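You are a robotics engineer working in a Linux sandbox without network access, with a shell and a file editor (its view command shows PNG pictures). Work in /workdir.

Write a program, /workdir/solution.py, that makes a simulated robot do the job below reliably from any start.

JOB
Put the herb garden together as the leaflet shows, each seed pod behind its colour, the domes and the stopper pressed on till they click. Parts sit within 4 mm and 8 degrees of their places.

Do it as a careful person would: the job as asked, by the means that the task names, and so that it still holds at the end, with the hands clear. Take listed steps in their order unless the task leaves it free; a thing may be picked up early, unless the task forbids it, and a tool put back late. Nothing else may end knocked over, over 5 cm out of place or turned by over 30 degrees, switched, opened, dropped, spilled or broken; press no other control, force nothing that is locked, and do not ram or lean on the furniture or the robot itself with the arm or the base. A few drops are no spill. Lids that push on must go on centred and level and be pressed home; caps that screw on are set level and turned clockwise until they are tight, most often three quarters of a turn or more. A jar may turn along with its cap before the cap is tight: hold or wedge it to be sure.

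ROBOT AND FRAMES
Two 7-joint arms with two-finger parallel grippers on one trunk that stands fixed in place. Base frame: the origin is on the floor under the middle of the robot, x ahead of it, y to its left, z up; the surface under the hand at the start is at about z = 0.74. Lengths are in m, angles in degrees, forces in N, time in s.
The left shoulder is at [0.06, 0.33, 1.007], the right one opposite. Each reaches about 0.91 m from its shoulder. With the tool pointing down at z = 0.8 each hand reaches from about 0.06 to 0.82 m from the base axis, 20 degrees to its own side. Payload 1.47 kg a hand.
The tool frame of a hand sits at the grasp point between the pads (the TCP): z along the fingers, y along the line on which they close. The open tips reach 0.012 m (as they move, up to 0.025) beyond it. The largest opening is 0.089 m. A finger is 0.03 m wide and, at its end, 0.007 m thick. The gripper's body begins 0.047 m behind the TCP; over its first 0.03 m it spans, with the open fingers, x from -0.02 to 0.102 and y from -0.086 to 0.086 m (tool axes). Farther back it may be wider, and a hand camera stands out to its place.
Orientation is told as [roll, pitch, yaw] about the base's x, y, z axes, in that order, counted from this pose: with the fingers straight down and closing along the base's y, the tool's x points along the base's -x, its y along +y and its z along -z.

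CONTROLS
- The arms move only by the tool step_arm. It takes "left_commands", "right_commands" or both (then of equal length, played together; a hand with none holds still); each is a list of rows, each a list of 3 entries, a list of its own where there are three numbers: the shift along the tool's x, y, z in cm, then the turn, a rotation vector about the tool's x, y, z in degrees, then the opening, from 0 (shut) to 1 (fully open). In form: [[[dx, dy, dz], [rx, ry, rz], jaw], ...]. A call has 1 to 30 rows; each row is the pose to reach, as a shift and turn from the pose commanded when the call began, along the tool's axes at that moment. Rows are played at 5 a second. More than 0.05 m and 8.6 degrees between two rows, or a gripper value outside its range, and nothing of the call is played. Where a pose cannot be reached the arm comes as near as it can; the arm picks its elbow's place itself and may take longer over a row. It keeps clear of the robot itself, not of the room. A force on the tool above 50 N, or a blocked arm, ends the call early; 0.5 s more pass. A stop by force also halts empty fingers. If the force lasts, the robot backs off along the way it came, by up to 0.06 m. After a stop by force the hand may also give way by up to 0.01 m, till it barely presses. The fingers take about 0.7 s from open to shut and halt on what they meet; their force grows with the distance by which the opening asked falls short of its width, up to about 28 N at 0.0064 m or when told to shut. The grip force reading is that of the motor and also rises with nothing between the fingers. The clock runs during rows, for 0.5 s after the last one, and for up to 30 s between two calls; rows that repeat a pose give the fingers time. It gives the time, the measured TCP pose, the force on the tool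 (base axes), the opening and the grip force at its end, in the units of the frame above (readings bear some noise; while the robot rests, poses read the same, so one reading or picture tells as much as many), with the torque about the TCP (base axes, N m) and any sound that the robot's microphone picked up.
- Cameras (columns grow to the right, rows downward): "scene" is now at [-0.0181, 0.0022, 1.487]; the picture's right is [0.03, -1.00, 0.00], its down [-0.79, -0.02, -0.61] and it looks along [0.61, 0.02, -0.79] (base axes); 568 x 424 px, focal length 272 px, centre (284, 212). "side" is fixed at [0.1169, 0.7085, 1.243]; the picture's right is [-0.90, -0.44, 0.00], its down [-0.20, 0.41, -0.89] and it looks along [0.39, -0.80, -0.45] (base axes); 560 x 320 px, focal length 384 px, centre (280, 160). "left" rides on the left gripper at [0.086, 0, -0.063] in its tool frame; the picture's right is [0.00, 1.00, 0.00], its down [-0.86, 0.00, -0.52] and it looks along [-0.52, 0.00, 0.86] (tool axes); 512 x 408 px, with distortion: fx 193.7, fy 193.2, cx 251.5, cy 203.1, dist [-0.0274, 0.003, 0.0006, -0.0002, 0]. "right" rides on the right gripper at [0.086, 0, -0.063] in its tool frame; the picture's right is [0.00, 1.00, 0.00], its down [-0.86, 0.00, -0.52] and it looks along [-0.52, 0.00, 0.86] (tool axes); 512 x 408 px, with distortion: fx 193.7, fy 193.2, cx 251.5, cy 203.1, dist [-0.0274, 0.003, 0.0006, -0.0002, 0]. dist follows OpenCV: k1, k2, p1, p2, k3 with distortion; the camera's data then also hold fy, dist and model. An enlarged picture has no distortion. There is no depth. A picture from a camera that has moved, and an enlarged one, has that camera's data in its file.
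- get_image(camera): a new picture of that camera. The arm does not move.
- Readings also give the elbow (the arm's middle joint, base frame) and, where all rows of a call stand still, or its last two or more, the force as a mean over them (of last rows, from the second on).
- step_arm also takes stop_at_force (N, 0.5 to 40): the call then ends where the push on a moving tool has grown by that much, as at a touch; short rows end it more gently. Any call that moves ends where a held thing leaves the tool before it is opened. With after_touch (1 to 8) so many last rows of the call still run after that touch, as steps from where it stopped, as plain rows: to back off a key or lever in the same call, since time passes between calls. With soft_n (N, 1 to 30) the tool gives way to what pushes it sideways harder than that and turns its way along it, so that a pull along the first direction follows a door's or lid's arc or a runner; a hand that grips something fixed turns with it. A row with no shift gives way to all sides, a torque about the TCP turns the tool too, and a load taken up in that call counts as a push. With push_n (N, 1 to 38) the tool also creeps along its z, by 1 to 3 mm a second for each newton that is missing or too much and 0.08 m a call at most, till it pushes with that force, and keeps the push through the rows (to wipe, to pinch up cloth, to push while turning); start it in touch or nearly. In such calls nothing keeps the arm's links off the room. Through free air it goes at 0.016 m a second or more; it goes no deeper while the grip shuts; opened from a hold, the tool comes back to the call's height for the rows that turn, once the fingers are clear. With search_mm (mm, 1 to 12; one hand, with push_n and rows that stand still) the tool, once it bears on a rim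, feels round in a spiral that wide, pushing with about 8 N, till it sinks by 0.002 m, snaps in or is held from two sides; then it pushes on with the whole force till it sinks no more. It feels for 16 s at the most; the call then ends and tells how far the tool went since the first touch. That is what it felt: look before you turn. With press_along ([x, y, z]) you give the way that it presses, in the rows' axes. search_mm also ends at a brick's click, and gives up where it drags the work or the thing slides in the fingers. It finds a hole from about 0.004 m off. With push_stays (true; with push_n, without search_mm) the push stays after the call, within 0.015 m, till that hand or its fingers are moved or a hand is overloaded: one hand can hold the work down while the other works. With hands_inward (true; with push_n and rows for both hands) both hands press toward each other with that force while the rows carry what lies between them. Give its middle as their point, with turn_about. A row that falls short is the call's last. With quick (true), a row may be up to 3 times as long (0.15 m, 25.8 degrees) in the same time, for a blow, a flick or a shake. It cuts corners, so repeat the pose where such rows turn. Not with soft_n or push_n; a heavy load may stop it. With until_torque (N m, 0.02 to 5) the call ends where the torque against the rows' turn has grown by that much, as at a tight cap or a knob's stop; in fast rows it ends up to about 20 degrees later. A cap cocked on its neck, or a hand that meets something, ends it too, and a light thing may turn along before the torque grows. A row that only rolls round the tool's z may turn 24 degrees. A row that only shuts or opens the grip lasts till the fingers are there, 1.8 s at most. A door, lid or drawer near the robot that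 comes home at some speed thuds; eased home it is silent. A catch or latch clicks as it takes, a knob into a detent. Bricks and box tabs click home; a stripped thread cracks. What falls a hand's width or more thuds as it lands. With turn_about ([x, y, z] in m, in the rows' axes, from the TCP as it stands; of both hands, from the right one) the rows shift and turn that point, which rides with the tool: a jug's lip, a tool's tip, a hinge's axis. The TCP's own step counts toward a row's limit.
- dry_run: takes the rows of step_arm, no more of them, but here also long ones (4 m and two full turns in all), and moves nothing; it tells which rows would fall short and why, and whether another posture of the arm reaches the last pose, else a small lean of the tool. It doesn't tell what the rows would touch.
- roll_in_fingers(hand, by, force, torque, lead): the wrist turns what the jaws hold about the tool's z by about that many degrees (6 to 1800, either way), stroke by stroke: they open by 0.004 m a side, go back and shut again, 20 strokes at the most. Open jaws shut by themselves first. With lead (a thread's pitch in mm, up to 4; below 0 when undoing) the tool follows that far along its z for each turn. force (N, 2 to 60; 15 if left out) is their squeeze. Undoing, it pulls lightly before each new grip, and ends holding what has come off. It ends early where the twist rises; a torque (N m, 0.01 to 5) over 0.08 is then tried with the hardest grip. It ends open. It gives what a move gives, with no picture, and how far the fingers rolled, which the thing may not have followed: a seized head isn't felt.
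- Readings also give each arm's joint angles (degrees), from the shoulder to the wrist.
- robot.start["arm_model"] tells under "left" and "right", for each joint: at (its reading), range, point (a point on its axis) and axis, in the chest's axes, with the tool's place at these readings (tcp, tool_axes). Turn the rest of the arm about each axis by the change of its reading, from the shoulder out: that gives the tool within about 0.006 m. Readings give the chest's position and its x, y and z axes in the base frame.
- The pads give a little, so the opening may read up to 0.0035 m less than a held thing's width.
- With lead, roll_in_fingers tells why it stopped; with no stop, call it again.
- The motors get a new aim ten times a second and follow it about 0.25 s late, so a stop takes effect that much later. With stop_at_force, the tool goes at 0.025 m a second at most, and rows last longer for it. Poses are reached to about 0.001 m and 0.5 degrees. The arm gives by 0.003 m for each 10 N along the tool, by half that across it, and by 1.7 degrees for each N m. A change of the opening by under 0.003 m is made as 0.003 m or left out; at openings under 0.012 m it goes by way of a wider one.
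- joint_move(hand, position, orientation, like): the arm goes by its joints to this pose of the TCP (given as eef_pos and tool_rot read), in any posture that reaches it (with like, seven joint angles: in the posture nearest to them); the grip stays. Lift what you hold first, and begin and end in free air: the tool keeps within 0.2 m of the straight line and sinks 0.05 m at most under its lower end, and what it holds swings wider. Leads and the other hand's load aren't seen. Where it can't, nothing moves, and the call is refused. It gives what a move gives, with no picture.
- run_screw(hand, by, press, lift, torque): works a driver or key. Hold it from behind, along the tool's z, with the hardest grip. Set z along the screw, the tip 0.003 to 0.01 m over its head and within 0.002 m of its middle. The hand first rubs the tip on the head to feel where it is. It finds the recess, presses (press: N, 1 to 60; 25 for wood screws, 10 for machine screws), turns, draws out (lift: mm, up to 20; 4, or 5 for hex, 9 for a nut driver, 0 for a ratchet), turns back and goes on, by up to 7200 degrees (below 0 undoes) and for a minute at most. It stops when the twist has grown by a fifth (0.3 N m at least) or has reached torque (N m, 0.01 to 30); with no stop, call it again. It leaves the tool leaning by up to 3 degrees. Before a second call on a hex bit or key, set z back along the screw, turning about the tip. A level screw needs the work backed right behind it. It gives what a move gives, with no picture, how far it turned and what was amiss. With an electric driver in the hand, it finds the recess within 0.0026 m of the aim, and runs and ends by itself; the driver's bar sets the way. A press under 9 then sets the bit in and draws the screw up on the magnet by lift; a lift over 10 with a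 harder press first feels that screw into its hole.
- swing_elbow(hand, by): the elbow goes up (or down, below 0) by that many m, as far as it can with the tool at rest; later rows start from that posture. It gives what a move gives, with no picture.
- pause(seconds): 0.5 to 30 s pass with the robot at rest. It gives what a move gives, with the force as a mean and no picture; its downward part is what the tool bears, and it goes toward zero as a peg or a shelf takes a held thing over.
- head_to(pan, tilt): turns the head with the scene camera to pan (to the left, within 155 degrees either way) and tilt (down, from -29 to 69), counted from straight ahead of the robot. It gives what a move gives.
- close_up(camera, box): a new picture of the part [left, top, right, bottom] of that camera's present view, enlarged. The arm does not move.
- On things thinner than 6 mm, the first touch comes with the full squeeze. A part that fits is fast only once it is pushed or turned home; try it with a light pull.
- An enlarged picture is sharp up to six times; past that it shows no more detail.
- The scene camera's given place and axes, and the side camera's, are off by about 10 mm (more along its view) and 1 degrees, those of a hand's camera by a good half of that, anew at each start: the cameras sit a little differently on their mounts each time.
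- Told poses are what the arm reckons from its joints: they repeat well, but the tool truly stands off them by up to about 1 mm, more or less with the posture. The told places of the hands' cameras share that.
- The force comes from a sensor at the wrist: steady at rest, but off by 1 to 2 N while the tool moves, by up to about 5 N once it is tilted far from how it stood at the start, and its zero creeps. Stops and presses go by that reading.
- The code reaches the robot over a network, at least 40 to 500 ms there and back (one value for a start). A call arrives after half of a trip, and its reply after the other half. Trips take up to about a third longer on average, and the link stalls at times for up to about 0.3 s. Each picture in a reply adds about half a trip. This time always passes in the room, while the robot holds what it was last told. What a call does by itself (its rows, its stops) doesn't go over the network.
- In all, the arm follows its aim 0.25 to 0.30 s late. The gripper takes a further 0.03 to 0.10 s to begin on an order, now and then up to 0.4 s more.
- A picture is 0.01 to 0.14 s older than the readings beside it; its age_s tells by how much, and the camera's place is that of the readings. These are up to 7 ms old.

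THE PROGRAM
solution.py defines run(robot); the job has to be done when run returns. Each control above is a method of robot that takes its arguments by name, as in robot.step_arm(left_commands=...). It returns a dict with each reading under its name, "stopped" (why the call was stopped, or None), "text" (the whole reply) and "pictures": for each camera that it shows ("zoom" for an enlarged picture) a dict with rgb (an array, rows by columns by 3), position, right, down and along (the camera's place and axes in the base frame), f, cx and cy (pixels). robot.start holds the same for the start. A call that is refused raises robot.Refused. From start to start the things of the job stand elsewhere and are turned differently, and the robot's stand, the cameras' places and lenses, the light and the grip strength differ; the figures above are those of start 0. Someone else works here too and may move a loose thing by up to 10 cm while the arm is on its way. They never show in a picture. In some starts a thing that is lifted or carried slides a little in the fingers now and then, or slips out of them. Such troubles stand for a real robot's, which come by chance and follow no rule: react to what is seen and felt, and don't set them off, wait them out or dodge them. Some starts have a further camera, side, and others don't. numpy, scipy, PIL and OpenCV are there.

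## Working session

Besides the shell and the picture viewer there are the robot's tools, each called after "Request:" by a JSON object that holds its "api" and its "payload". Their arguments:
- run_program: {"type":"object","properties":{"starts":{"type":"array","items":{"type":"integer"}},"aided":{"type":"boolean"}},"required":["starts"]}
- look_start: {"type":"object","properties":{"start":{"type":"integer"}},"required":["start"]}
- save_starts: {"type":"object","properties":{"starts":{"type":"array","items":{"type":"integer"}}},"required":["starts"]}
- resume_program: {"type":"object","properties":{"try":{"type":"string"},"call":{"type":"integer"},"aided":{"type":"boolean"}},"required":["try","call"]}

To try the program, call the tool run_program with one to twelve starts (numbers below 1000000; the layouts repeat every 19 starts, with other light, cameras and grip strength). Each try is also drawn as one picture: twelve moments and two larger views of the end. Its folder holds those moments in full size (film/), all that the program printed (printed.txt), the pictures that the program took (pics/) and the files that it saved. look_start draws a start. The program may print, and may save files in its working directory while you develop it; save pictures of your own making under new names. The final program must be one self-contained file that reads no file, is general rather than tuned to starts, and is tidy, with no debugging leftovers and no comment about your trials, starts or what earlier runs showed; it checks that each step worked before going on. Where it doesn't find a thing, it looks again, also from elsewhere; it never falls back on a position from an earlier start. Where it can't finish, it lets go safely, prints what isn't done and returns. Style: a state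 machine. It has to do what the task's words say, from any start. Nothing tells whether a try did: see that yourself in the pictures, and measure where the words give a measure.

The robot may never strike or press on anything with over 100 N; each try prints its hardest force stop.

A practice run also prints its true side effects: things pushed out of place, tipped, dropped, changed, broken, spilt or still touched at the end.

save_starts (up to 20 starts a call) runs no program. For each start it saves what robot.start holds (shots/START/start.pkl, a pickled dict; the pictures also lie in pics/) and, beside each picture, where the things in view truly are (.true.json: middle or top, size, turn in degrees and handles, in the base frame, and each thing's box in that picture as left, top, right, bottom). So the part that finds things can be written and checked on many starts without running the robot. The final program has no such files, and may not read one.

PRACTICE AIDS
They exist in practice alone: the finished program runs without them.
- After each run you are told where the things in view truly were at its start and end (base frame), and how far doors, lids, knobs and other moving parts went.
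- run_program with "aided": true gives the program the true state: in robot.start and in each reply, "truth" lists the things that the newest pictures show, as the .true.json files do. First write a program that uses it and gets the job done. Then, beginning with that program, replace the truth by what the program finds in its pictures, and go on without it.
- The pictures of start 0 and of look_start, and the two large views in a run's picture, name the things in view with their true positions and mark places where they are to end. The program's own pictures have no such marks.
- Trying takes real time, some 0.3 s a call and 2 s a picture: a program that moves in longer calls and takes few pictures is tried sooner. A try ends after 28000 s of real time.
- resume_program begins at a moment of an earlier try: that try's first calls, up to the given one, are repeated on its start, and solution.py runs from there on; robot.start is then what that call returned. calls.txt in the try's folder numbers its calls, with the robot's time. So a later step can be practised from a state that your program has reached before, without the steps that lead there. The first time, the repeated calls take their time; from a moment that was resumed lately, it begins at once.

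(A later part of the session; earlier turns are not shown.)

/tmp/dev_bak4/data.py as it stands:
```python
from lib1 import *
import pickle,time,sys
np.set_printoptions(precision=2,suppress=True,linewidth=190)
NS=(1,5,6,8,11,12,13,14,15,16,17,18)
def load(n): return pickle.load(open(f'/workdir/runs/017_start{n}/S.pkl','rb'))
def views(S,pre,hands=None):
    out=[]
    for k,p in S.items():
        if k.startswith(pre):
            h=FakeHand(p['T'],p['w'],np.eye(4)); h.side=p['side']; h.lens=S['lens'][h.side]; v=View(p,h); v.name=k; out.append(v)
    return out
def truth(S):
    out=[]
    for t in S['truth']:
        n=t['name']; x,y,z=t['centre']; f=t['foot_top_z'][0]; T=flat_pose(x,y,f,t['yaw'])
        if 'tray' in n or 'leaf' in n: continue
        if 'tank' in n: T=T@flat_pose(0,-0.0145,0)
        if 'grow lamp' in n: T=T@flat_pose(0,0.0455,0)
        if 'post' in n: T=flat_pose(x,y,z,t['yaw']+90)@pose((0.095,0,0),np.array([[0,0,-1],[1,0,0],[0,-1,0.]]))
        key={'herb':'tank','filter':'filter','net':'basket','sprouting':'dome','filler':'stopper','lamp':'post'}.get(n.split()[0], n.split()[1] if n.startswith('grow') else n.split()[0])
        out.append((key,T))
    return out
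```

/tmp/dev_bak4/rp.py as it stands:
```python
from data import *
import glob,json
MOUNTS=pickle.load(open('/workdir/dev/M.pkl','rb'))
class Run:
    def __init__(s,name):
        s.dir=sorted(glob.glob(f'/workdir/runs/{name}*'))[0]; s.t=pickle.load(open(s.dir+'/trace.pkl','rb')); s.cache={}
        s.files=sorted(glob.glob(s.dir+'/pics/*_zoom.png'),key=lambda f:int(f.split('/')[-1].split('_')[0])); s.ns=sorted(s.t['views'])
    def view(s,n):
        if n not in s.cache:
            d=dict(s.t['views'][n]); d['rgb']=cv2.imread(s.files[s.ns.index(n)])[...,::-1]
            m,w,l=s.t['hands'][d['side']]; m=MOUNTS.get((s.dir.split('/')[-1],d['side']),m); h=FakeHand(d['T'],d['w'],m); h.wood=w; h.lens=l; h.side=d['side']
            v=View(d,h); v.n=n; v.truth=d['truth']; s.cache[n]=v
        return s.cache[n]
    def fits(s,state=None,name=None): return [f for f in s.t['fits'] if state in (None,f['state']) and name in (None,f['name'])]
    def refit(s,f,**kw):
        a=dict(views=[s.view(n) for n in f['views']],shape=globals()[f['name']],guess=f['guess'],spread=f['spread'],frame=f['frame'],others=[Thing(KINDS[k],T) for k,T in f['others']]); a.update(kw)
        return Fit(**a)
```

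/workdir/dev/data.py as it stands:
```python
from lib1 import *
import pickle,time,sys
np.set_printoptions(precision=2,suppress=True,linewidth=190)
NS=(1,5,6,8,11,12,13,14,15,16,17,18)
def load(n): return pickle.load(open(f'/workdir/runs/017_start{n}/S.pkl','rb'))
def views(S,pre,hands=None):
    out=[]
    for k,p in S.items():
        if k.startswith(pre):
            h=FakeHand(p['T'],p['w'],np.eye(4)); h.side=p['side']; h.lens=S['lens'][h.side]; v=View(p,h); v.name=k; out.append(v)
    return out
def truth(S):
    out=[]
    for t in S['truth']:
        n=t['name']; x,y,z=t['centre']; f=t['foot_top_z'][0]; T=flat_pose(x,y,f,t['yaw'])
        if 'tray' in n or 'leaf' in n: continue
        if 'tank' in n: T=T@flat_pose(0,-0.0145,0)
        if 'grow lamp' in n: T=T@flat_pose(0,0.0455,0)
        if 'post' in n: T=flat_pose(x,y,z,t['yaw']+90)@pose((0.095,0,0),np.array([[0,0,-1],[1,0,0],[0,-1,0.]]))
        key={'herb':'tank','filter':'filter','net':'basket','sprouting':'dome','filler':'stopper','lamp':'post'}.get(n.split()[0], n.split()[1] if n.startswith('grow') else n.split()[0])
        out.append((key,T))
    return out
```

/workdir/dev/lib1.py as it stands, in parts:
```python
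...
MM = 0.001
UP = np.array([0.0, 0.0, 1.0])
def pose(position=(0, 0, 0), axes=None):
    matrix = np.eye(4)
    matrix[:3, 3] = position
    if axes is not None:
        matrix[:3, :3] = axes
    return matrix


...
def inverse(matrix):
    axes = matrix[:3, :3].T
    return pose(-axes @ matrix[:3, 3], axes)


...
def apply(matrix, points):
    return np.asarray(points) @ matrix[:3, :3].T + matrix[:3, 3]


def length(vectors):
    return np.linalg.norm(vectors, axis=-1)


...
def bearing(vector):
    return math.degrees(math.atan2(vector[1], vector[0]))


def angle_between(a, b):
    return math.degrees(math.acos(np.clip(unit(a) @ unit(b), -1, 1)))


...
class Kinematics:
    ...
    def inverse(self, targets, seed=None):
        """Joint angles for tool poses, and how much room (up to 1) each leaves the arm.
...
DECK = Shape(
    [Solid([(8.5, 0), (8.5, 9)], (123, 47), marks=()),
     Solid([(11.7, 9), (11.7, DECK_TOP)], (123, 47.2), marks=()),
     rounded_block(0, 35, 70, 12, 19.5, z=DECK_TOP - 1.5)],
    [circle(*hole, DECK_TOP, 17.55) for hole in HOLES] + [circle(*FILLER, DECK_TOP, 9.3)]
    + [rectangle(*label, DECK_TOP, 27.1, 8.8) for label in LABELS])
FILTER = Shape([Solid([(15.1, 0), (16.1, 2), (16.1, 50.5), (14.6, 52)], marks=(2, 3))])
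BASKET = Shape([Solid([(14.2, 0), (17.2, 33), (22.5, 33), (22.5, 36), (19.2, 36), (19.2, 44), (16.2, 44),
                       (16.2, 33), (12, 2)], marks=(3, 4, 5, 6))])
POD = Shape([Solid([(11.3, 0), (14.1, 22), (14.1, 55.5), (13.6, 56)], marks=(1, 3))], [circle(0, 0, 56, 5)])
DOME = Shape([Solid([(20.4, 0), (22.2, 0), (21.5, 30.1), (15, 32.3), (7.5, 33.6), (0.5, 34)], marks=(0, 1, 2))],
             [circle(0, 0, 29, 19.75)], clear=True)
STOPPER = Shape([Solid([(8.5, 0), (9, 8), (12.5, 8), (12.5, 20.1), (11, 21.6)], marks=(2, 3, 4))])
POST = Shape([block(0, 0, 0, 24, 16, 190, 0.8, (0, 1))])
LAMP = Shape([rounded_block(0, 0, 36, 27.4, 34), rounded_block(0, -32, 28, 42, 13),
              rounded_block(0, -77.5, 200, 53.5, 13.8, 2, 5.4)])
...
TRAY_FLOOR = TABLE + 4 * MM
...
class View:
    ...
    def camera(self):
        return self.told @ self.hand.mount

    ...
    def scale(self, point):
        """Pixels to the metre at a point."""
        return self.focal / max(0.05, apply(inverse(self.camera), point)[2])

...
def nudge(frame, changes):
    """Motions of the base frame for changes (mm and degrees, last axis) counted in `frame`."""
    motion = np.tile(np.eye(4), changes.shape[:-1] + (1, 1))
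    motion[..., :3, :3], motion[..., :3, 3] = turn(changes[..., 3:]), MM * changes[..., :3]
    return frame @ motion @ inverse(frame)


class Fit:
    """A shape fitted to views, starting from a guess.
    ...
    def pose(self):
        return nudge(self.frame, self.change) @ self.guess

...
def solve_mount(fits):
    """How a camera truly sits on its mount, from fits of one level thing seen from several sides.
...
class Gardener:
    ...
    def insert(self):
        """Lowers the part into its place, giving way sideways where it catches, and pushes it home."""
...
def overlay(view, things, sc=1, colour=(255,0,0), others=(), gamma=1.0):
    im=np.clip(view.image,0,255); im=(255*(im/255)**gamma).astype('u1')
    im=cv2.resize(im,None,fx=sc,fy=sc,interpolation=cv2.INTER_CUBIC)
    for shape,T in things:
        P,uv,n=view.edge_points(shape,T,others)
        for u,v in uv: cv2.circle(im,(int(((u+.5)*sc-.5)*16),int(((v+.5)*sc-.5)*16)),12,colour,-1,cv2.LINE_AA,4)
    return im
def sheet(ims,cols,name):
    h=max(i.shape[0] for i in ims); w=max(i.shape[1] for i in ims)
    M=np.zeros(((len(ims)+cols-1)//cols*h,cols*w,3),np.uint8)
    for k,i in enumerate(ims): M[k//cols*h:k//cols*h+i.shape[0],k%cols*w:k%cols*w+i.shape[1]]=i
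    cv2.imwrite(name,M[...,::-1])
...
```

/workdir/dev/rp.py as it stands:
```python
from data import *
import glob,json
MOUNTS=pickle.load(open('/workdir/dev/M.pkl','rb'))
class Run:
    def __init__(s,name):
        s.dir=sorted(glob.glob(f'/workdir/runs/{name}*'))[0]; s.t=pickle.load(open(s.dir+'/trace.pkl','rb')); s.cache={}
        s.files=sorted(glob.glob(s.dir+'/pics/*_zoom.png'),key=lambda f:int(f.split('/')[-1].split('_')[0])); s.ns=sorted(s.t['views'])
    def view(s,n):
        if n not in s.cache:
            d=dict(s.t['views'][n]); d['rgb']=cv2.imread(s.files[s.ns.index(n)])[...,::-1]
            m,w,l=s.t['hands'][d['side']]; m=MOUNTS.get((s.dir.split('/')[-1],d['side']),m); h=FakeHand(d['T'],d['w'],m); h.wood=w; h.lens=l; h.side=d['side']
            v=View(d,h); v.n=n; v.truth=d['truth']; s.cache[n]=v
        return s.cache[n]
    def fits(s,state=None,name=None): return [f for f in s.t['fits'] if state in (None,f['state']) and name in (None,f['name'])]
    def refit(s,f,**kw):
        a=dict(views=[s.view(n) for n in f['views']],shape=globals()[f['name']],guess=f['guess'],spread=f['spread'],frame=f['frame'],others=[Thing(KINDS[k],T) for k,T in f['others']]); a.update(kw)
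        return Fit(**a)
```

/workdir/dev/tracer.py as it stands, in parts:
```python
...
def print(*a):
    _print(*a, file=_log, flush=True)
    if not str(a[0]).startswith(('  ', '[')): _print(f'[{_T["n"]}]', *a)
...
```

View /tmp/m.png

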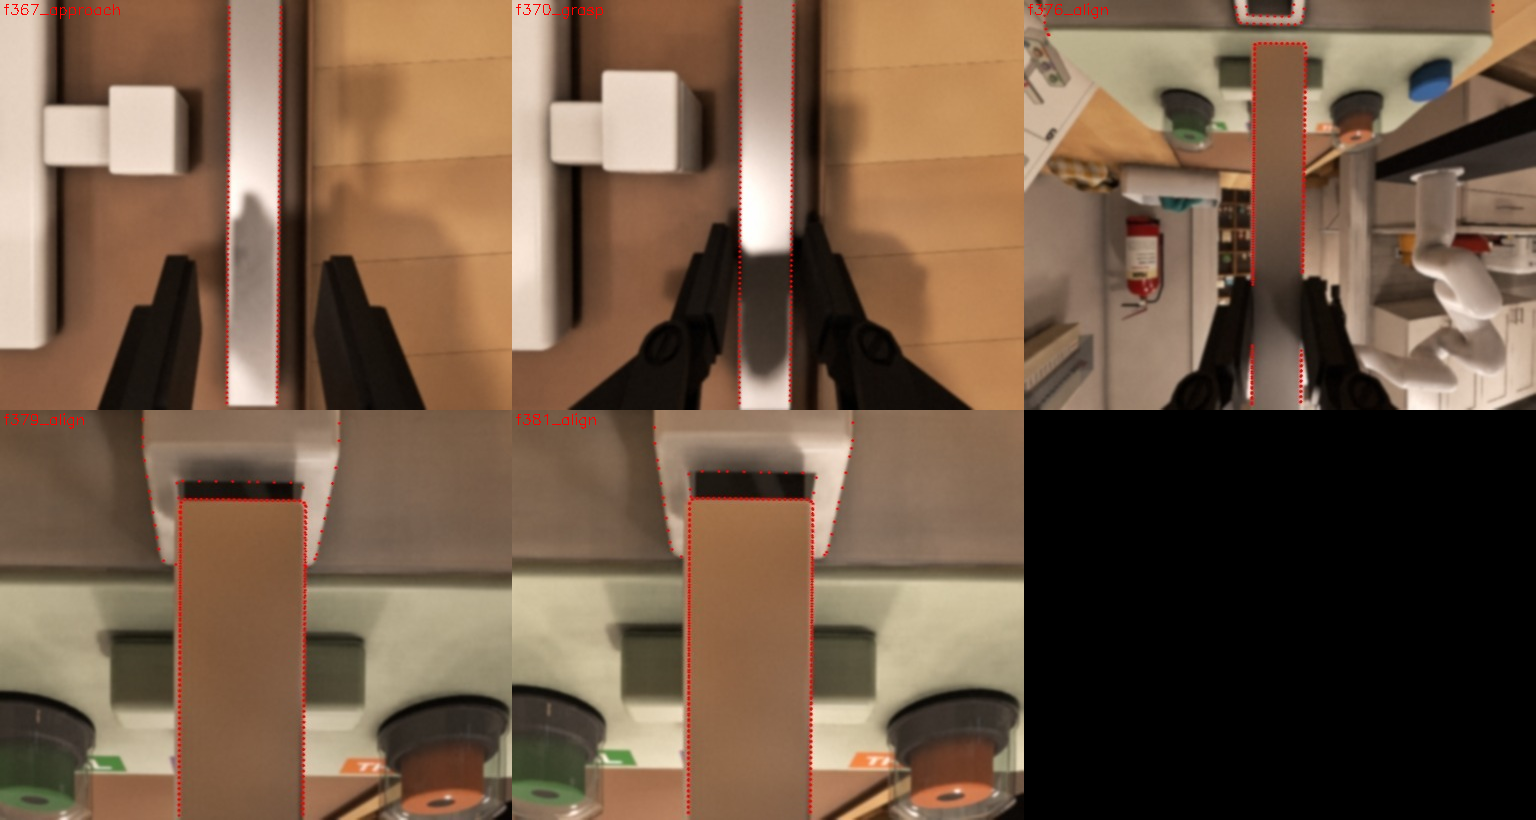

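```bash
cd /workdir/runs/025_start14; sed -n 25,49p log.txt | cut -c1-130; cd /workdir/dev; cat > /tmp/c.py <<'EOF'
import sys; sys.path.insert(0,'/workdir/dev')
from rp import *
R=Run('025_start14'); F=[f for f in R.fits('calibrate','LAMP')][-7:]
vs=[R.view(f['views'][0]) for f in F]
sheet([overlay(v,[(LAMP,f['pose'])]) for v,f in zip(vs,F)][1:],3,'/tmp/m.png')
T=[T for k,T in truth({'truth':vs[0].truth}) if k=='lamp'][0]
print(T[:3,3]*1000,F[0]['guess'][:3,3]*1000)
import glob,json
print({k:R.t['views'][F[2]['views'][0]][k] for k in ('f','cx','cy')})
EOF
python3 /tmp/c.py; grep -h "mount" /workdir/runs/02[135]_*/log.txt | awk 'NR%3==0' | cut -c1-80
```

```text
    50 calibrate LAMP    q0.68 n101 d[-0.49 -0.49  1.9   0.03 -0.41 -0.16]
    50 calibrate LAMP    q0.80 n99 d[ -7.89 -10.95   9.25   0.15  -0.27   0.25]
    50 calibrate LAMP    q0.86 n281 d[-10.95 -13.9   16.74  -0.16  -0.12   0.08]
    50 calibrate LAMP    q0.88 n269 d[-8.5  -7.72 18.73 -0.29  0.14  0.15]
    50 calibrate LAMP    q0.90 n233 d[-1.73 -5.72 17.25  0.45 -0.09 -0.  ]
    50 calibrate LAMP    q0.87 n267 d[-7.63  0.13 16.48  0.06 -0.09  0.19]
    50 calibrate LAMP    q0.90 n230 d[-19.43  -1.74  14.81   0.21   0.04  -0.  ]
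    mount [-2.14 -2.96 18.16] [-0.11  0.32 -0.25] gap 0.72
    50 calibrate LAMP    q0.60 n104 d[ 1.75  1.4  -3.42 -0.02  0.07 -0.04]
    50 calibrate LAMP    q0.79 n99 d[ 1.87 -2.12 -3.72  0.01  0.05  0.  ]
    50 calibrate LAMP    q0.85 n281 d[-0.35  0.07 -0.16 -0.01  0.01  0.03]
    50 calibrate LAMP    q0.87 n268 d[ 0.87  0.    0.1  -0.13  0.2   0.02]
    50 calibrate LAMP    q0.90 n233 d[-0.08  0.13  0.45  0.12  0.01 -0.05]
    50 calibrate LAMP    q0.86 n267 d[-0.32 -0.34 -0.45 -0.03 -0.12  0.11]
    50 calibrate LAMP    q0.90 n232 d[-0.12  0.15  0.49  0.08 -0.06 -0.04]
    mount [-2.04 -2.87 18.11] [-0.1   0.3  -0.28] gap 0.57
    50 calibrate LAMP    q0.52 n105 d[ 0.16  0.27 -0.45 -0.01  0.05 -0.  ]
    50 calibrate LAMP    q0.67 n99 d[ 0.24 -0.6  -0.53 -0.    0.04  0.03]
    50 calibrate LAMP    q0.85 n281 d[-0.36  0.08 -0.12 -0.01 -0.01  0.03]
    50 calibrate LAMP    q0.87 n268 d[ 0.81 -0.    0.09 -0.06  0.13  0.03]
    50 calibrate LAMP    q0.89 n233 d[-0.09  0.15  0.47  0.07  0.03 -0.05]
    50 calibrate LAMP    q0.86 n267 d[-0.3  -0.32 -0.38 -0.02 -0.07  0.1 ]
    50 calibrate LAMP    q0.90 n230 d[-0.1   0.17  0.48  0.05 -0.05 -0.04]
    mount [-2.03 -2.89 18.04] [-0.11  0.31 -0.31] gap 0.54
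[50 92s cpu9] survey
[ 639.83 -329.39  744.  ] [ 640.21 -329.18  744.01]
{'f': 453.9, 'cx': 254.5, 'cy': 307.6}
    mount [ 5.85 -2.51 -4.55] [-0.58  0.1   0.07] gap 0.41
    mount [ 0.92  1.79 -0.22] [ 0.09  0.8  -0.07] gap 0.37
    mount [-3.82 -2.4   5.76] [ 0.08  0.57 -0.62] gap 0.38
    mount [-0.65 -4.83 -4.52] [-0.01  1.04 -0.48] gap 0.38
    mount [-2.86 -5.06  6.79] [-0.16 -0.1  -0.28] gap 0.44
    mount [-1.83 -1.09 -1.06] [0.35 0.84 0.25] gap 0.36
    mount [2.29 1.27 9.19] [ 0.6  -0.42 -0.11] gap 0.44
    mount [ 5.31 -4.52  0.6 ] [ 0.14  0.17 -0.18] gap 0.39
    mount [ 1.59  1.67 -2.37] [-0.52 -0.4  -0.23] gap 0.38
    mount [-2.1  -1.39  3.96] [0.46 0.58 0.42] gap 0.40
    mount [ -0.68   2.37 -13.62] [-0.38 -0.69  0.66] gap 0.45
    mount [-1.09  2.17  8.24] [ 0.44  0.23 -0.58] gap 0.34
    mount [ 1.11  2.44 -1.99] [-0.47 -0.38  0.09] gap 0.37
    mount [-0.64 -6.31  3.04] [-0.16  0.13 -0.31] gap 0.34
    mount [  5.27   1.95 -12.2 ] [-0.43  0.01  0.32] gap 0.52
    mount [ 1.99  0.79 -7.11] [-0.13 -0.43  0.23] gap 0.30
    mount [ 0.49 -3.31 -0.49] [-0.36  0.56 -0.25] gap 0.61
    mount [-4.5   7.03 -8.89] [ 0.2   0.45 -0.03] gap 0.41
    mount [-4.96  5.62 -5.25] [0.01 0.4  0.21] gap 0.46
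    mount [ 5.72 -2.13 -8.25] [-0.34  0.11 -0.96] gap 0.38
    mount [ 1.93 -5.5  -6.6 ] [-0.45  0.17 -0.21] gap 0.46
    mount [ 0.47 -3.37  1.86] [ 0.26 -0.24 -0.01] gap 0.33
    mount [-2.46 -2.18 18.1 ] [-0.09  0.82 -0.19] gap 0.38
    mount [ -2.59  -4.27 -12.03] [ 0.24 -0.07  0.07] gap 0.52
    mount [ 1.86 -1.63  1.99] [ 0.16 -0.2   0.37] gap 0.29
    mount [-0.24  0.99  1.15] [-0.63 -0.61 -0.45] gap 0.39
    mount [ 0.69 -0.65  4.69] [ 1.    0.3  -0.02] gap 0.34
    mount [-3.36  5.48 -4.11] [ 0.37  0.02 -0.28] gap 0.32
    mount [-2.04 -2.87 18.11] [-0.1   0.3  -0.28] gap 0.57
    mount [-2.42 -1.79 18.12] [-0.02  0.81 -0.17] gap 0.38
    mount [ -2.28  -4.57 -12.  ] [ 0.18 -0.15  0.12] gap 0.56
```

View /tmp/m.png

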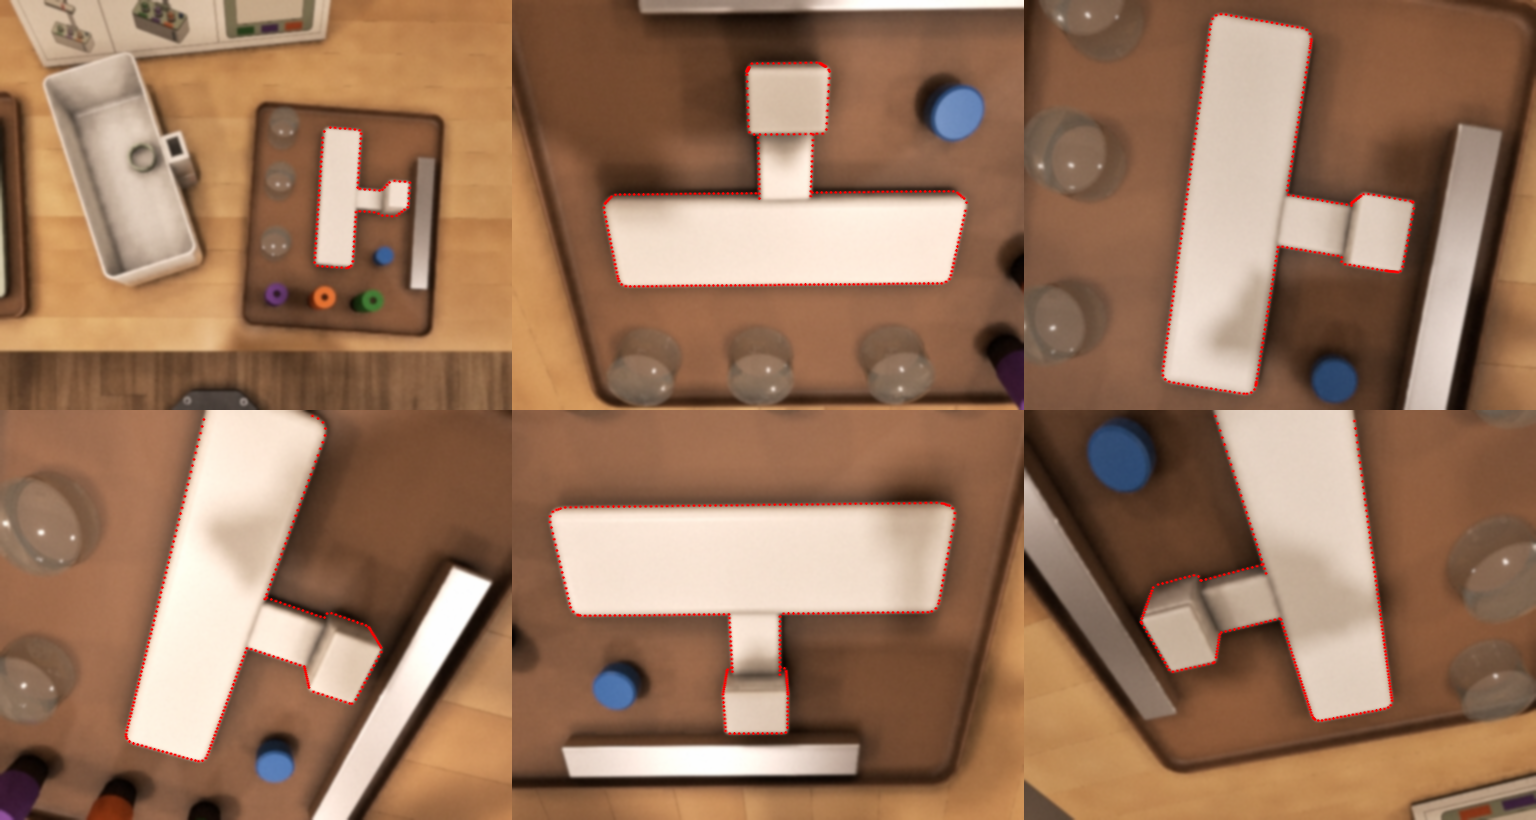

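```bash
cd /workdir/dev; cat > e14.py <<'EOF'
from rp import *
def solve(fits,free):
    place = fits[0].guess
    def gaps(values):
        mount, placed = nudge(np.eye(4), values[:6]), nudge(place, values[6:12]) @ place
        rows = [values / (15, 15, 25, 2, 2, 2, 30, 30, 0.01, 0.02, 0.02, 5, 3 if free&1 else 1e-3, 3 if free&2 else 1e-3)]
        for view, points, normals, _, found, clearness in (match for fit in fits for match in fit.matches):
            pixels = view.pixels(apply(inverse(view.told @ mount) @ placed, points))
            r=(pixels-view.centre)/view.focal
            pixels=view.centre+(pixels-view.centre)*(1+values[12]/100+values[13]/100*(r**2).sum(1,keepdims=True))
            rows.append(((pixels - found) * normals).sum(1) * clearness / view.scale(place[:3, 3]) / MM)
        return np.concatenate(rows)
    b = optimize.least_squares(gaps, np.zeros(14), loss="soft_l1")
    return b.x,float(np.sqrt(np.mean(b.fun ** 2)))
for name in sys.argv[1:]:
    R=Run(name)
    for nm in ('DECK','LAMP'):
        F=R.fits('calibrate',nm); n=len({f['views'][0] for f in F}); F=F[-n:]
        if not F: continue
        fits=[R.refit(f,spread=(3,3,3,.3,.3,.5)) for f in F]
        x0,g0=solve(fits,0); x1,g1=solve(fits,1); x2,g2=solve(fits,3)
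        print(name,nm,x0[:3],'%.2f |'%g0,x1[:3],'f%+.2f%% %.2f |'%(x1[12],g1),x2[:3],x2[12:],'%.2f'%g2)
EOF
python3 e14.py 025_start14 025_start7 023_start10 023_start18 021_start0 & python3 e14.py 021_start1 021_start2 021_start3 021_start4 021_start5 021_start6 > /tmp/o2; wait; cat /tmp/o2
```

```text
025_start14 DECK [-3.36  5.48 -4.11] 0.32 | [-3.37  5.3  -3.7 ] f-0.16% 0.31 | [-3.35  5.44 -3.83] [-0.16  0.18] 0.31
025_start14 LAMP [-2.03 -2.84 18.1 ] 0.57 | [-2.04 -2.14 16.5 ] f+0.66% 0.55 | [-2.02 -2.69 16.39] [ 0.95 -1.05] 0.53
025_start7 DECK [-2.42 -1.79 18.12] 0.38 | [-2.42 -1.93 18.57] f-0.17% 0.38 | [-2.42 -1.86 18.47] [-0.17  0.14] 0.38
025_start7 LAMP [ -2.26  -4.57 -12.01] 0.56 | [ -2.31  -3.74 -14.65] f+0.96% 0.52 | [ -2.24  -3.99 -14.26] [ 1.   -0.77] 0.51
023_start10 DECK [2.3  1.29 9.2 ] 0.43 | [2.4  1.22 9.65] f-0.17% 0.43 | [2.43 1.18 9.72] [-0.18 -0.07] 0.43
023_start10 LAMP [ 5.38 -4.46  0.62] 0.39 | [ 5.03 -4.03 -1.38] f+0.77% 0.37 | [ 4.74 -3.9  -1.4 ] [0.51 1.01] 0.36
023_start18 DECK [ 5.7  -2.14 -8.26] 0.38 | [ 5.69 -2.18 -8.09] f-0.06% 0.37 | [ 5.69 -2.16 -8.13] [-0.06  0.04] 0.37
023_start18 LAMP [ 1.95 -5.5  -6.62] 0.45 | [ 2.03 -5.15 -8.02] f+0.51% 0.44 | [ 2.04 -5.14 -8.03] [0.51 0.04] 0.44
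021_start0 DECK [ 5.92 -4.49 -2.99] 0.71 | [ 5.41 -4.41 -5.48] f+1.02% 0.46 | [ 5.32 -4.28 -5.81] [1.04 0.34] 0.46
021_start0 LAMP [-4.46  1.77  4.23] 1.28 | [-4.75  2.18  2.48] f+0.66% 1.28 | [-4.95  2.3   2.42] [0.45 0.73] 1.29
021_start1 DECK [-2.24 -1.02 -0.83] 0.44 | [-2.38 -1.18 -0.16] f-0.25% 0.44 | [-2.51 -1.31  0.02] [-0.21 -0.36] 0.43
021_start1 LAMP [ 0.82  3.58 -1.56] 0.41 | [ 0.9   3.74 -2.19] f+0.23% 0.41 | [ 0.95  3.78 -2.19] [0.19 0.19] 0.41
021_start2 DECK [-4.1   4.9   0.46] 1.24 | [-4.25  5.01  1.61] f-0.49% 0.79 | [-4.29  4.95  1.72] [-0.47 -0.2 ] 0.80
021_start2 LAMP [  1.53 -10.79  -4.54] 0.74 | [  1.72 -10.03  -7.83] f+1.23% 0.70 | [  1.69 -10.09  -7.7 ] [ 1.24 -0.24] 0.70
021_start3 DECK [-3.33 -8.34 -2.49] 1.46 | [-3.22 -8.45 -3.34] f+0.38% 1.00 | [-3.29 -8.78 -2.91] [ 0.43 -0.57] 0.84
021_start3 LAMP [-0.6  -5.47 -4.  ] 0.40 | [-0.48 -5.16 -5.19] f+0.44% 0.39 | [-0.46 -5.15 -5.2 ] [0.43 0.07] 0.39
021_start4 DECK [-4.97  1.19  0.67] 0.42 | [-5.09  0.74  2.25] f-0.59% 0.40 | [-5.12  0.58  2.55] [-0.6  -0.33] 0.40
021_start4 LAMP [-1.74  8.22  2.97] 0.68 | [-1.71  9.26 -0.25] f+1.18% 0.64 | [-1.73  8.84 -0.05] [ 1.42 -1.35] 0.63
021_start5 DECK [-3.01  0.86  2.48] 0.66 | [-3.14  0.13  5.47] f-1.08% 0.62 | [-3.15  0.07  5.62] [-1.09 -0.15] 0.62
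021_start5 LAMP [  1.14  -5.63 -12.27] 0.60 | [  1.13  -4.91 -15.04] f+0.99% 0.56 | [  1.14  -5.   -14.83] [ 0.99 -0.33] 0.56
021_start6 DECK [  4.83 -11.4   -0.91] 0.73 | [  4.41 -11.04  -2.9 ] f+0.70% 0.73 | [  4.44 -11.06  -2.87] [ 0.71 -0.09] 0.73
021_start6 LAMP [-1.71 -4.67  1.66] 0.54 | [-1.97 -4.38  0.31] f+0.52% 0.53 | [-2.19 -4.26  0.26] [0.29 0.86] 0.55
```

```bash
cd /workdir/dev; cat e2.py e5.py; cat > /tmp/c.py <<'EOF'
import sys; sys.path.insert(0,'/workdir/dev')
from rp import *
R=Run('025_start14')
for n in (367,370,376,379,381):
    v=R.view(n); print(n,[(t['name'],t['centre'],t['yaw'],t['tilt'],t['foot_top_z']) for t in v.truth if 'post' in t['name'] or 'tank' in t['name']])
    for f in R.fits():
        if f['n']==n: print('   ',f['name'],apply(f['pose'],globals()[f['name']].middle)*1000,'yaw %.1f'%bearing(f['pose'][:3,0]),'tilt %.1f'%angle_between(f['pose'][:3,2],UP))
    print('   cam',v.camera[:3,3]*1000,v.camera[:3,2],'tool',v.tool[:3,3]*1000)
EOF
python3 /tmp/c.py; sed -n '/== stopper/,/== post/p' ../runs/025_start14/log.txt | cut -c1-150 | tail -16
```

```text
from rp import *
import sys
np.set_printoptions(precision=1,suppress=True,linewidth=200)
name,key=sys.argv[1],sys.argv[2]; runs=sys.argv[3]; shape=globals()[name]; out={}
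for d in sorted(glob.glob(f'/workdir/runs/{runs}_*')):
    r=Run(d.split('/')[-1])
    for f in r.fits(None,name):
        if f['state'] not in('approach','align','check'): continue
        tr=[t for t in r.t['views'][f['n']]['truth'] if key in t['name']]
        if not tr: continue
        g=apply(f['guess'],shape.middle); t=min(tr,key=lambda t:length(np.array(t['centre'])-g)); T=r.t['views'][f['n']]['T']
        if t['tilt']>0: continue
        F=r.refit(f); mid=apply(F.pose,shape.middle)
        ah=unit(T[:3,0]*(1,1,0)); A=np.array([ah,np.cross(UP,ah),UP])
        out.setdefault(f['state']+str(len(f['views']))+'_%g'%f['spread'][0],[]).append([*(A@(mid-t['centre'])*1000),*(A@F.pose[:3,2])[:2]*57.3,F.quality*10])
for k,v in out.items(): v=np.array(v); print(k,len(v),'mean',v.mean(0),'sd',v.std(0),'max',np.abs(v).max(0),'minq %.1f'%v[:,-1].min())
from rp import *
import sys
np.set_printoptions(precision=1,suppress=True,linewidth=200)
keys=dict(FILTER='filter',DECK='deck',BASKET='basket',POD='pod',STOPPER='stopper',POST='post',LAMP='grow lamp',DOME='dome')
for d in sorted(glob.glob(f'/workdir/runs/{sys.argv[1]}_*')):
    r=Run(d.split('/')[-1]); row=[]; last=None
    for f in r.fits():
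        if f['name'] not in keys: continue
        shape=globals()[f['name']]; V=r.t['views'][f['n']]
        tr=[t for t in V['truth'] if keys[f['name']] in t['name']]
        if not tr: continue
        g=apply(f['guess'],shape.middle); t=min(tr,key=lambda t:length(np.array(t['centre'])-g))
        if f['state']=='align' and f['spread'][4]==3:
            row.append(f"{f['name'][:3]}{f['n']}{(V['T'][:3,:3].T@(t['centre']-g)*1000)}t{t['tilt']}")
    print(d.split('/')[-1],*row)
367 [('herb garden tank', [0.674, 0.031, 0.775], -162.0, 0, [0.74, 0.81]), ('lamp post', [0.607, -0.373, 0.752], -94.0, 90, [0.744, 0.76])]
    POST [ 606.48 -372.64  749.83] yaw -93.8 tilt 90.0
   cam [ 618.76 -371.98  928.9 ] [-0.02 -0.01 -1.  ] tool [ 573.6 -370.7  848.2]
370 [('herb garden tank', [0.674, 0.031, 0.775], -162.0, 0, [0.74, 0.81]), ('lamp post', [0.607, -0.373, 0.752], -94.0, 90, [0.744, 0.76])]
    POST [ 606.47 -372.89  749.44] yaw -93.8 tilt 90.0
   cam [ 619.06 -371.88  856.6 ] [-0.02 -0.01 -1.  ] tool [ 573.8 -370.4  776.1]
376 [('herb garden tank', [0.674, 0.031, 0.775], -162.0, 0, [0.74, 0.81]), ('lamp post', [0.69, -0.033, 0.938], -162.0, 0, [0.843, 1.033])]
    POST [687.26 -27.28 934.12] yaw -162.4 tilt 0.2
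    POST [687.21 -27.01 934.5 ] yaw -162.3 tilt 0.6
    TANK [674.09  30.92 774.63] yaw -162.4 tilt 0.0
   cam [ 722.74 -130.44  927.74] [-0.31  0.95  0.02] tool [696.5 -54.9 972.2]
379 [('herb garden tank', [0.674, 0.031, 0.775], -162.0, 0, [0.74, 0.81]), ('lamp post', [0.694, -0.031, 0.913], -162.0, 0, [0.817, 1.008])]
    POST [691.34 -26.41 909.35] yaw -162.4 tilt 0.1
    POST [691.45 -26.98 908.89] yaw -162.4 tilt 0.6
    TANK [673.45  31.9  774.27] yaw -162.4 tilt 0.0
   cam [ 726.74 -129.04  902.85] [-0.31  0.95  0.02] tool [700.8 -53.5 947.4]
381 [('herb garden tank', [0.674, 0.031, 0.775], -162.0, 0, [0.74, 0.81]), ('lamp post', [0.694, -0.029, 0.912], -162.0, 0, [0.817, 1.007])]
    POST [691.36 -24.14 908.56] yaw -162.4 tilt 0.1
    POST [691.51 -24.68 908.26] yaw -162.4 tilt 0.5
    TANK [673.72  31.56 774.16] yaw -162.4 tilt 0.0
   cam [ 726.94 -126.94  902.25] [-0.31  0.95  0.02] tool [701.1 -51.  946.8]
    346 align    DECK    q0.65 n184 d[ 1.37  2.23  0.51  0.    0.   -0.19]
    349 align    STOPPER q0.74 n189 d[ 0.52 -0.14 -0.44  0.02 -0.14  0.  ]
    349 align    STOPPER q0.76 n187 d[ 0.39 -0.15 -0.34  0.06 -0.53  0.  ]
    349 align    DECK    q0.62 n347 d[ 1.26  1.96  0.79  0.    0.   -0.5 ]
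    351 insert   lower True -> 7.9 F[-0.2 -0.1  0.4]
    353 insert   press 21 idle[ 0.  -0.5 -0.1] moved[-0.3  0.  -0.2] F[0.5 0.4 0.6]
    356 check    STOPPER q0.69 n168 d[ 0.33  0.45  0.37  0.3  -0.3   0.  ]
    356 check    STOPPER q0.69 n168 d[ 0.36  0.45  0.4   0.35 -0.41 -0.  ]
[356 676s cpu62] press
    359 press    lower True -> 5.4 F[-0.4  0.   0.2]
    call 360 step_arm heard snap stopped None
    361 press    press 30 idle[ 0.1 -0.2 -0.3] moved[ 0.3 -0.2 -1.3] F[0.7 1.3 2.3]
    364 check    STOPPER q0.65 n150 d[ 2.73  1.56 -0.39  0.21 -0.1   0.  ]
    364 check    STOPPER q0.66 n136 d[ 2.96  1.98 -0.89  0.58 -0.56  0.  ]
[364 690s cpu62] choose
  == post right at [ 606.47 -372.87  752.43] heading -4 lean 30
```

```bash
cd /workdir/dev; cat > e15.py <<'EOF'
from rp import *
runs='025_start14 025_start7 023_start10 023_start18 021_start0 021_start1 021_start2 021_start3 021_start4 021_start5 021_start6'.split()
D=[]
for name in runs:
    R=Run(name); F=R.fits('calibrate','LAMP'); n=len({f['views'][0] for f in F}); F=F[-n:]
    vs=[R.view(f['views'][0]) for f in F]; P=F[0]['guess'].copy(); P[2,3]=TRAY_FLOOR
    for spread in ((6,6,5,.5,.5,1),(3,3,3,.3,.3,.5),(3,3,3,.3,.3,.5)):
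        fits=[Fit([v],LAMP,P,spread,pose(apply(P,LAMP.middle))) for v in vs]; M,P,gap=solve_mount(fits)
        for v in vs: v.hand.mount=M
    print(name,M[:3,3]*1000,'%.2f'%gap,flush=True)
    D.append((name,M,P,[(v.told,v.focal,v.centre,v.scale(P[:3,3]),p,nr,fo,cl) for f in fits for v,p,nr,_,fo,cl in f.matches]))
pickle.dump(D,open('/tmp/lampcal.pkl','wb'))
EOF
python3 e15.py; cat > e16.py <<'EOF'
from data import *
from scipy.sparse import lil_matrix
D=pickle.load(open('/tmp/lampcal.pkl','rb'))
names='hx hy_near hy_far hz sx sy sz ax biaspx'.split()
def warp(p,s):
    x,y,z=(p/MM).T.copy(); head=y<-50.5; sl=y>-14; arm=~head&~sl; q=np.stack([x,y,z],1)
    q[:,0]+=np.sign(x)*(head*(abs(x)>94)*s[0]+sl*(abs(x)>15)*s[4]+arm*s[7])
    q[:,1]+=head*((y>-56)*s[1]-(y<-99)*s[2])+sl*(abs(y)>11)*np.sign(y)*s[5]
    q[:,2]+=head*(z>7)*s[3]+sl*(z>17)*s[6]
    return q*MM
def res(x,prior):
    s=x[:9]; rows=[s/prior]
    for k,(name,M,P,ms) in enumerate(D):
        v=x[9+12*k:21+12*k]; m=M@nudge(np.eye(4),v[:6]); pl=nudge(P,v[6:])@P; rows.append(v/(15,15,15,2,2,2,30,30,.01,.02,.02,5))
        for told,f,c,sc,p,nr,fo,cl in ms:
            X=apply(inverse(told@m)@pl,warp(p,s)); px=c+f*X[:,:2]/X[:,2:]
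            rows.append((((px-fo)*nr).sum(1))*cl/sc/MM)
    return np.concatenate(rows)
for prior in ([1e-3]*9,[3,3,3,1e-3,3,3,1e-3,3,1e-3],[3]*8+[1e-3]):
    b=optimize.least_squares(res,np.zeros(9+12*len(D)),args=(np.array(prior),),loss='soft_l1',f_scale=.5,max_nfev=12)
    print(dict(zip(names,b.x[:9].round(2))),'%.3f'%np.sqrt(np.mean(b.fun**2)),'dz',b.x[9:].reshape(-1,12)[:,2])
EOF
python3 e16.py
```

```text
025_start14 [-2.04 -2.82 18.07] 0.57
025_start7 [ -2.27  -4.56 -12.02] 0.56
023_start10 [ 5.37 -4.45  0.59] 0.39
023_start18 [ 1.9  -5.51 -6.64] 0.45
021_start0 [-4.49  2.53  3.42] 0.40
021_start1 [1.03 0.41 0.74] 0.38
021_start2 [ 1.24 -6.86 -6.98] 0.51
021_start3 [-0.6  -5.64 -3.91] 0.39
021_start4 [-1.41  2.6   6.9 ] 0.58
021_start5 [  1.09  -4.82 -12.78] 0.59
021_start6 [-1.79 -2.65  0.19] 0.38
{'hx': np.float64(-0.0), 'hy_near': np.float64(-0.0), 'hy_far': np.float64(-0.0), 'hz': np.float64(0.0), 'sx': np.float64(-0.0), 'sy': np.float64(-0.0), 'sz': np.float64(-0.0), 'ax': np.float64(-0.0), 'biaspx': np.float64(-0.0)} 0.475 dz [-0.01 -0.04 -0.03 -0.04 -0.1   0.01 -0.03 -0.03 -0.07 -0.07 -0.02]
{'hx': np.float64(-1.05), 'hy_near': np.float64(0.57), 'hy_far': np.float64(-1.25), 'hz': np.float64(0.0), 'sx': np.float64(-0.16), 'sy': np.float64(-0.33), 'sz': np.float64(-0.0), 'ax': np.float64(-0.31), 'biaspx': np.float64(0.0)} 0.381 dz [2.74 2.87 2.81 2.73 2.67 2.81 2.8  2.74 2.74 2.79 2.77]
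{'hx': np.float64(-1.1), 'hy_near': np.float64(0.5), 'hy_far': np.float64(-1.23), 'hz': np.float64(0.2), 'sx': np.float64(-0.14), 'sy': np.float64(-0.29), 'sz': np.float64(-0.32), 'ax': np.float64(-0.31), 'biaspx': np.float64(0.0)} 0.375 dz [2.7  2.85 2.8  2.7  2.76 2.78 2.78 2.72 2.69 2.76 2.79]
```

```bash
cd /workdir/dev; cat > e17.py <<'EOF'
# apparent place of static round parts relative to the truth, per hand, free z
from rp import *
import rp
keys=dict(FILTER='filter',BASKET='basket',POD='pod',STOPPER='stopper',POST='post',DOME='dome',LAMP='grow lamp',DECK='deck')
for name in sys.argv[1:]:
    R=Run(name)
    for f in R.fits('grasp')+R.fits('approach'):
        v=R.view(f['n']); shape=globals()[f['name']]; g=apply(f['pose'],shape.middle)
        tr=[t for t in v.truth if keys[f['name']] in t['name']]
        if not tr: continue
        t=min(tr,key=lambda t:length(np.array(t['centre'])-g))
        F=R.refit(f,guess=f['pose'],spread=(4,4,4,0,0,1*(f['name'] in('POST','LAMP','DECK'))))
        e=(apply(F.pose,shape.middle)-t['centre'])*1000; c=apply(inverse(v.camera),g)*1000
        print(name[4:],f['state'][:3],v.hand.side[0],'%-7s'%f['name'],'err in cam',(v.camera[:3,:3].T@e).round(1),'at',c.round(),'q%.2f'%F.quality)
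EOF
python3 e17.py 025_start14 025_start7 | sort -k1,1 -k3,3 -k4,4 -k2,2 | awk '{print}' | grep -v " l BASKET\| app " | cut -c1-100
```

```text
start14 gra l DECK    err in cam [0.1 0.2 0.6] at [ 38.  14. 123.] q0.79
start14 gra l DOME    err in cam [0.2 0.5 0.5] at [  3.  31. 126.] q0.53
start14 gra l FILTER  err in cam [0.3 1.7 0.2] at [  4.  26. 138.] q0.56
start14 gra l POD     err in cam [0.5 1.1 0.2] at [  3.  24. 146.] q0.77
start14 gra l POD     err in cam [0.6 1.5 0.3] at [  3.  27. 146.] q0.71
start14 gra r DOME    err in cam [-0.1 -1.3 -0.3] at [ 1. 34. 98.] q0.36
start14 gra r DOME    err in cam [-0.6 -1.3 -1. ] at [  1.  38. 105.] q0.50
start14 gra r POD     err in cam [-0.3 -0.7 -0.2] at [  0.  21. 117.] q0.71
start14 gra r POST    err in cam [-0.1  0.5  2.7] at [  1.  10. 107.] q0.73
start14 gra r STOPPER err in cam [ 0.1 -1.5 -0.9] at [  1.  30. 104.] q0.71
start7 gra l DECK    err in cam [ 0.1 -0.2  0.5] at [ 35.  30. 105.] q0.71
start7 gra l DOME    err in cam [0.2 0.1 0.6] at [  1.  38. 103.] q0.57
start7 gra l FILTER  err in cam [0.8 1.4 0.6] at [  1.  25. 109.] q0.61
start7 gra l POD     err in cam [-0.9  0.7  0.2] at [  1.  33. 126.] q0.72
start7 gra l POD     err in cam [0.  0.9 0.4] at [  1.  22. 117.] q0.77
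start7 gra r DOME    err in cam [ 0.5 -0.6  0.2] at [  3.  36. 128.] q0.37
start7 gra r DOME    err in cam [-0.2 -0.8 -0.1] at [  3.  35. 129.] q0.35
start7 gra r LAMP    err in cam [-0.   0.4 -1.9] at [  3.  74. 150.] q0.51
start7 gra r POD     err in cam [ 0.4 -0.7 -0. ] at [  3.  25. 147.] q0.73
start7 gra r POST    err in cam [-0.5 -2.2  2.7] at [  3.  12. 147.] q0.77
start7 gra r STOPPER err in cam [-0.3 -0.6 -1.1] at [  3.  32. 133.] q0.68
```

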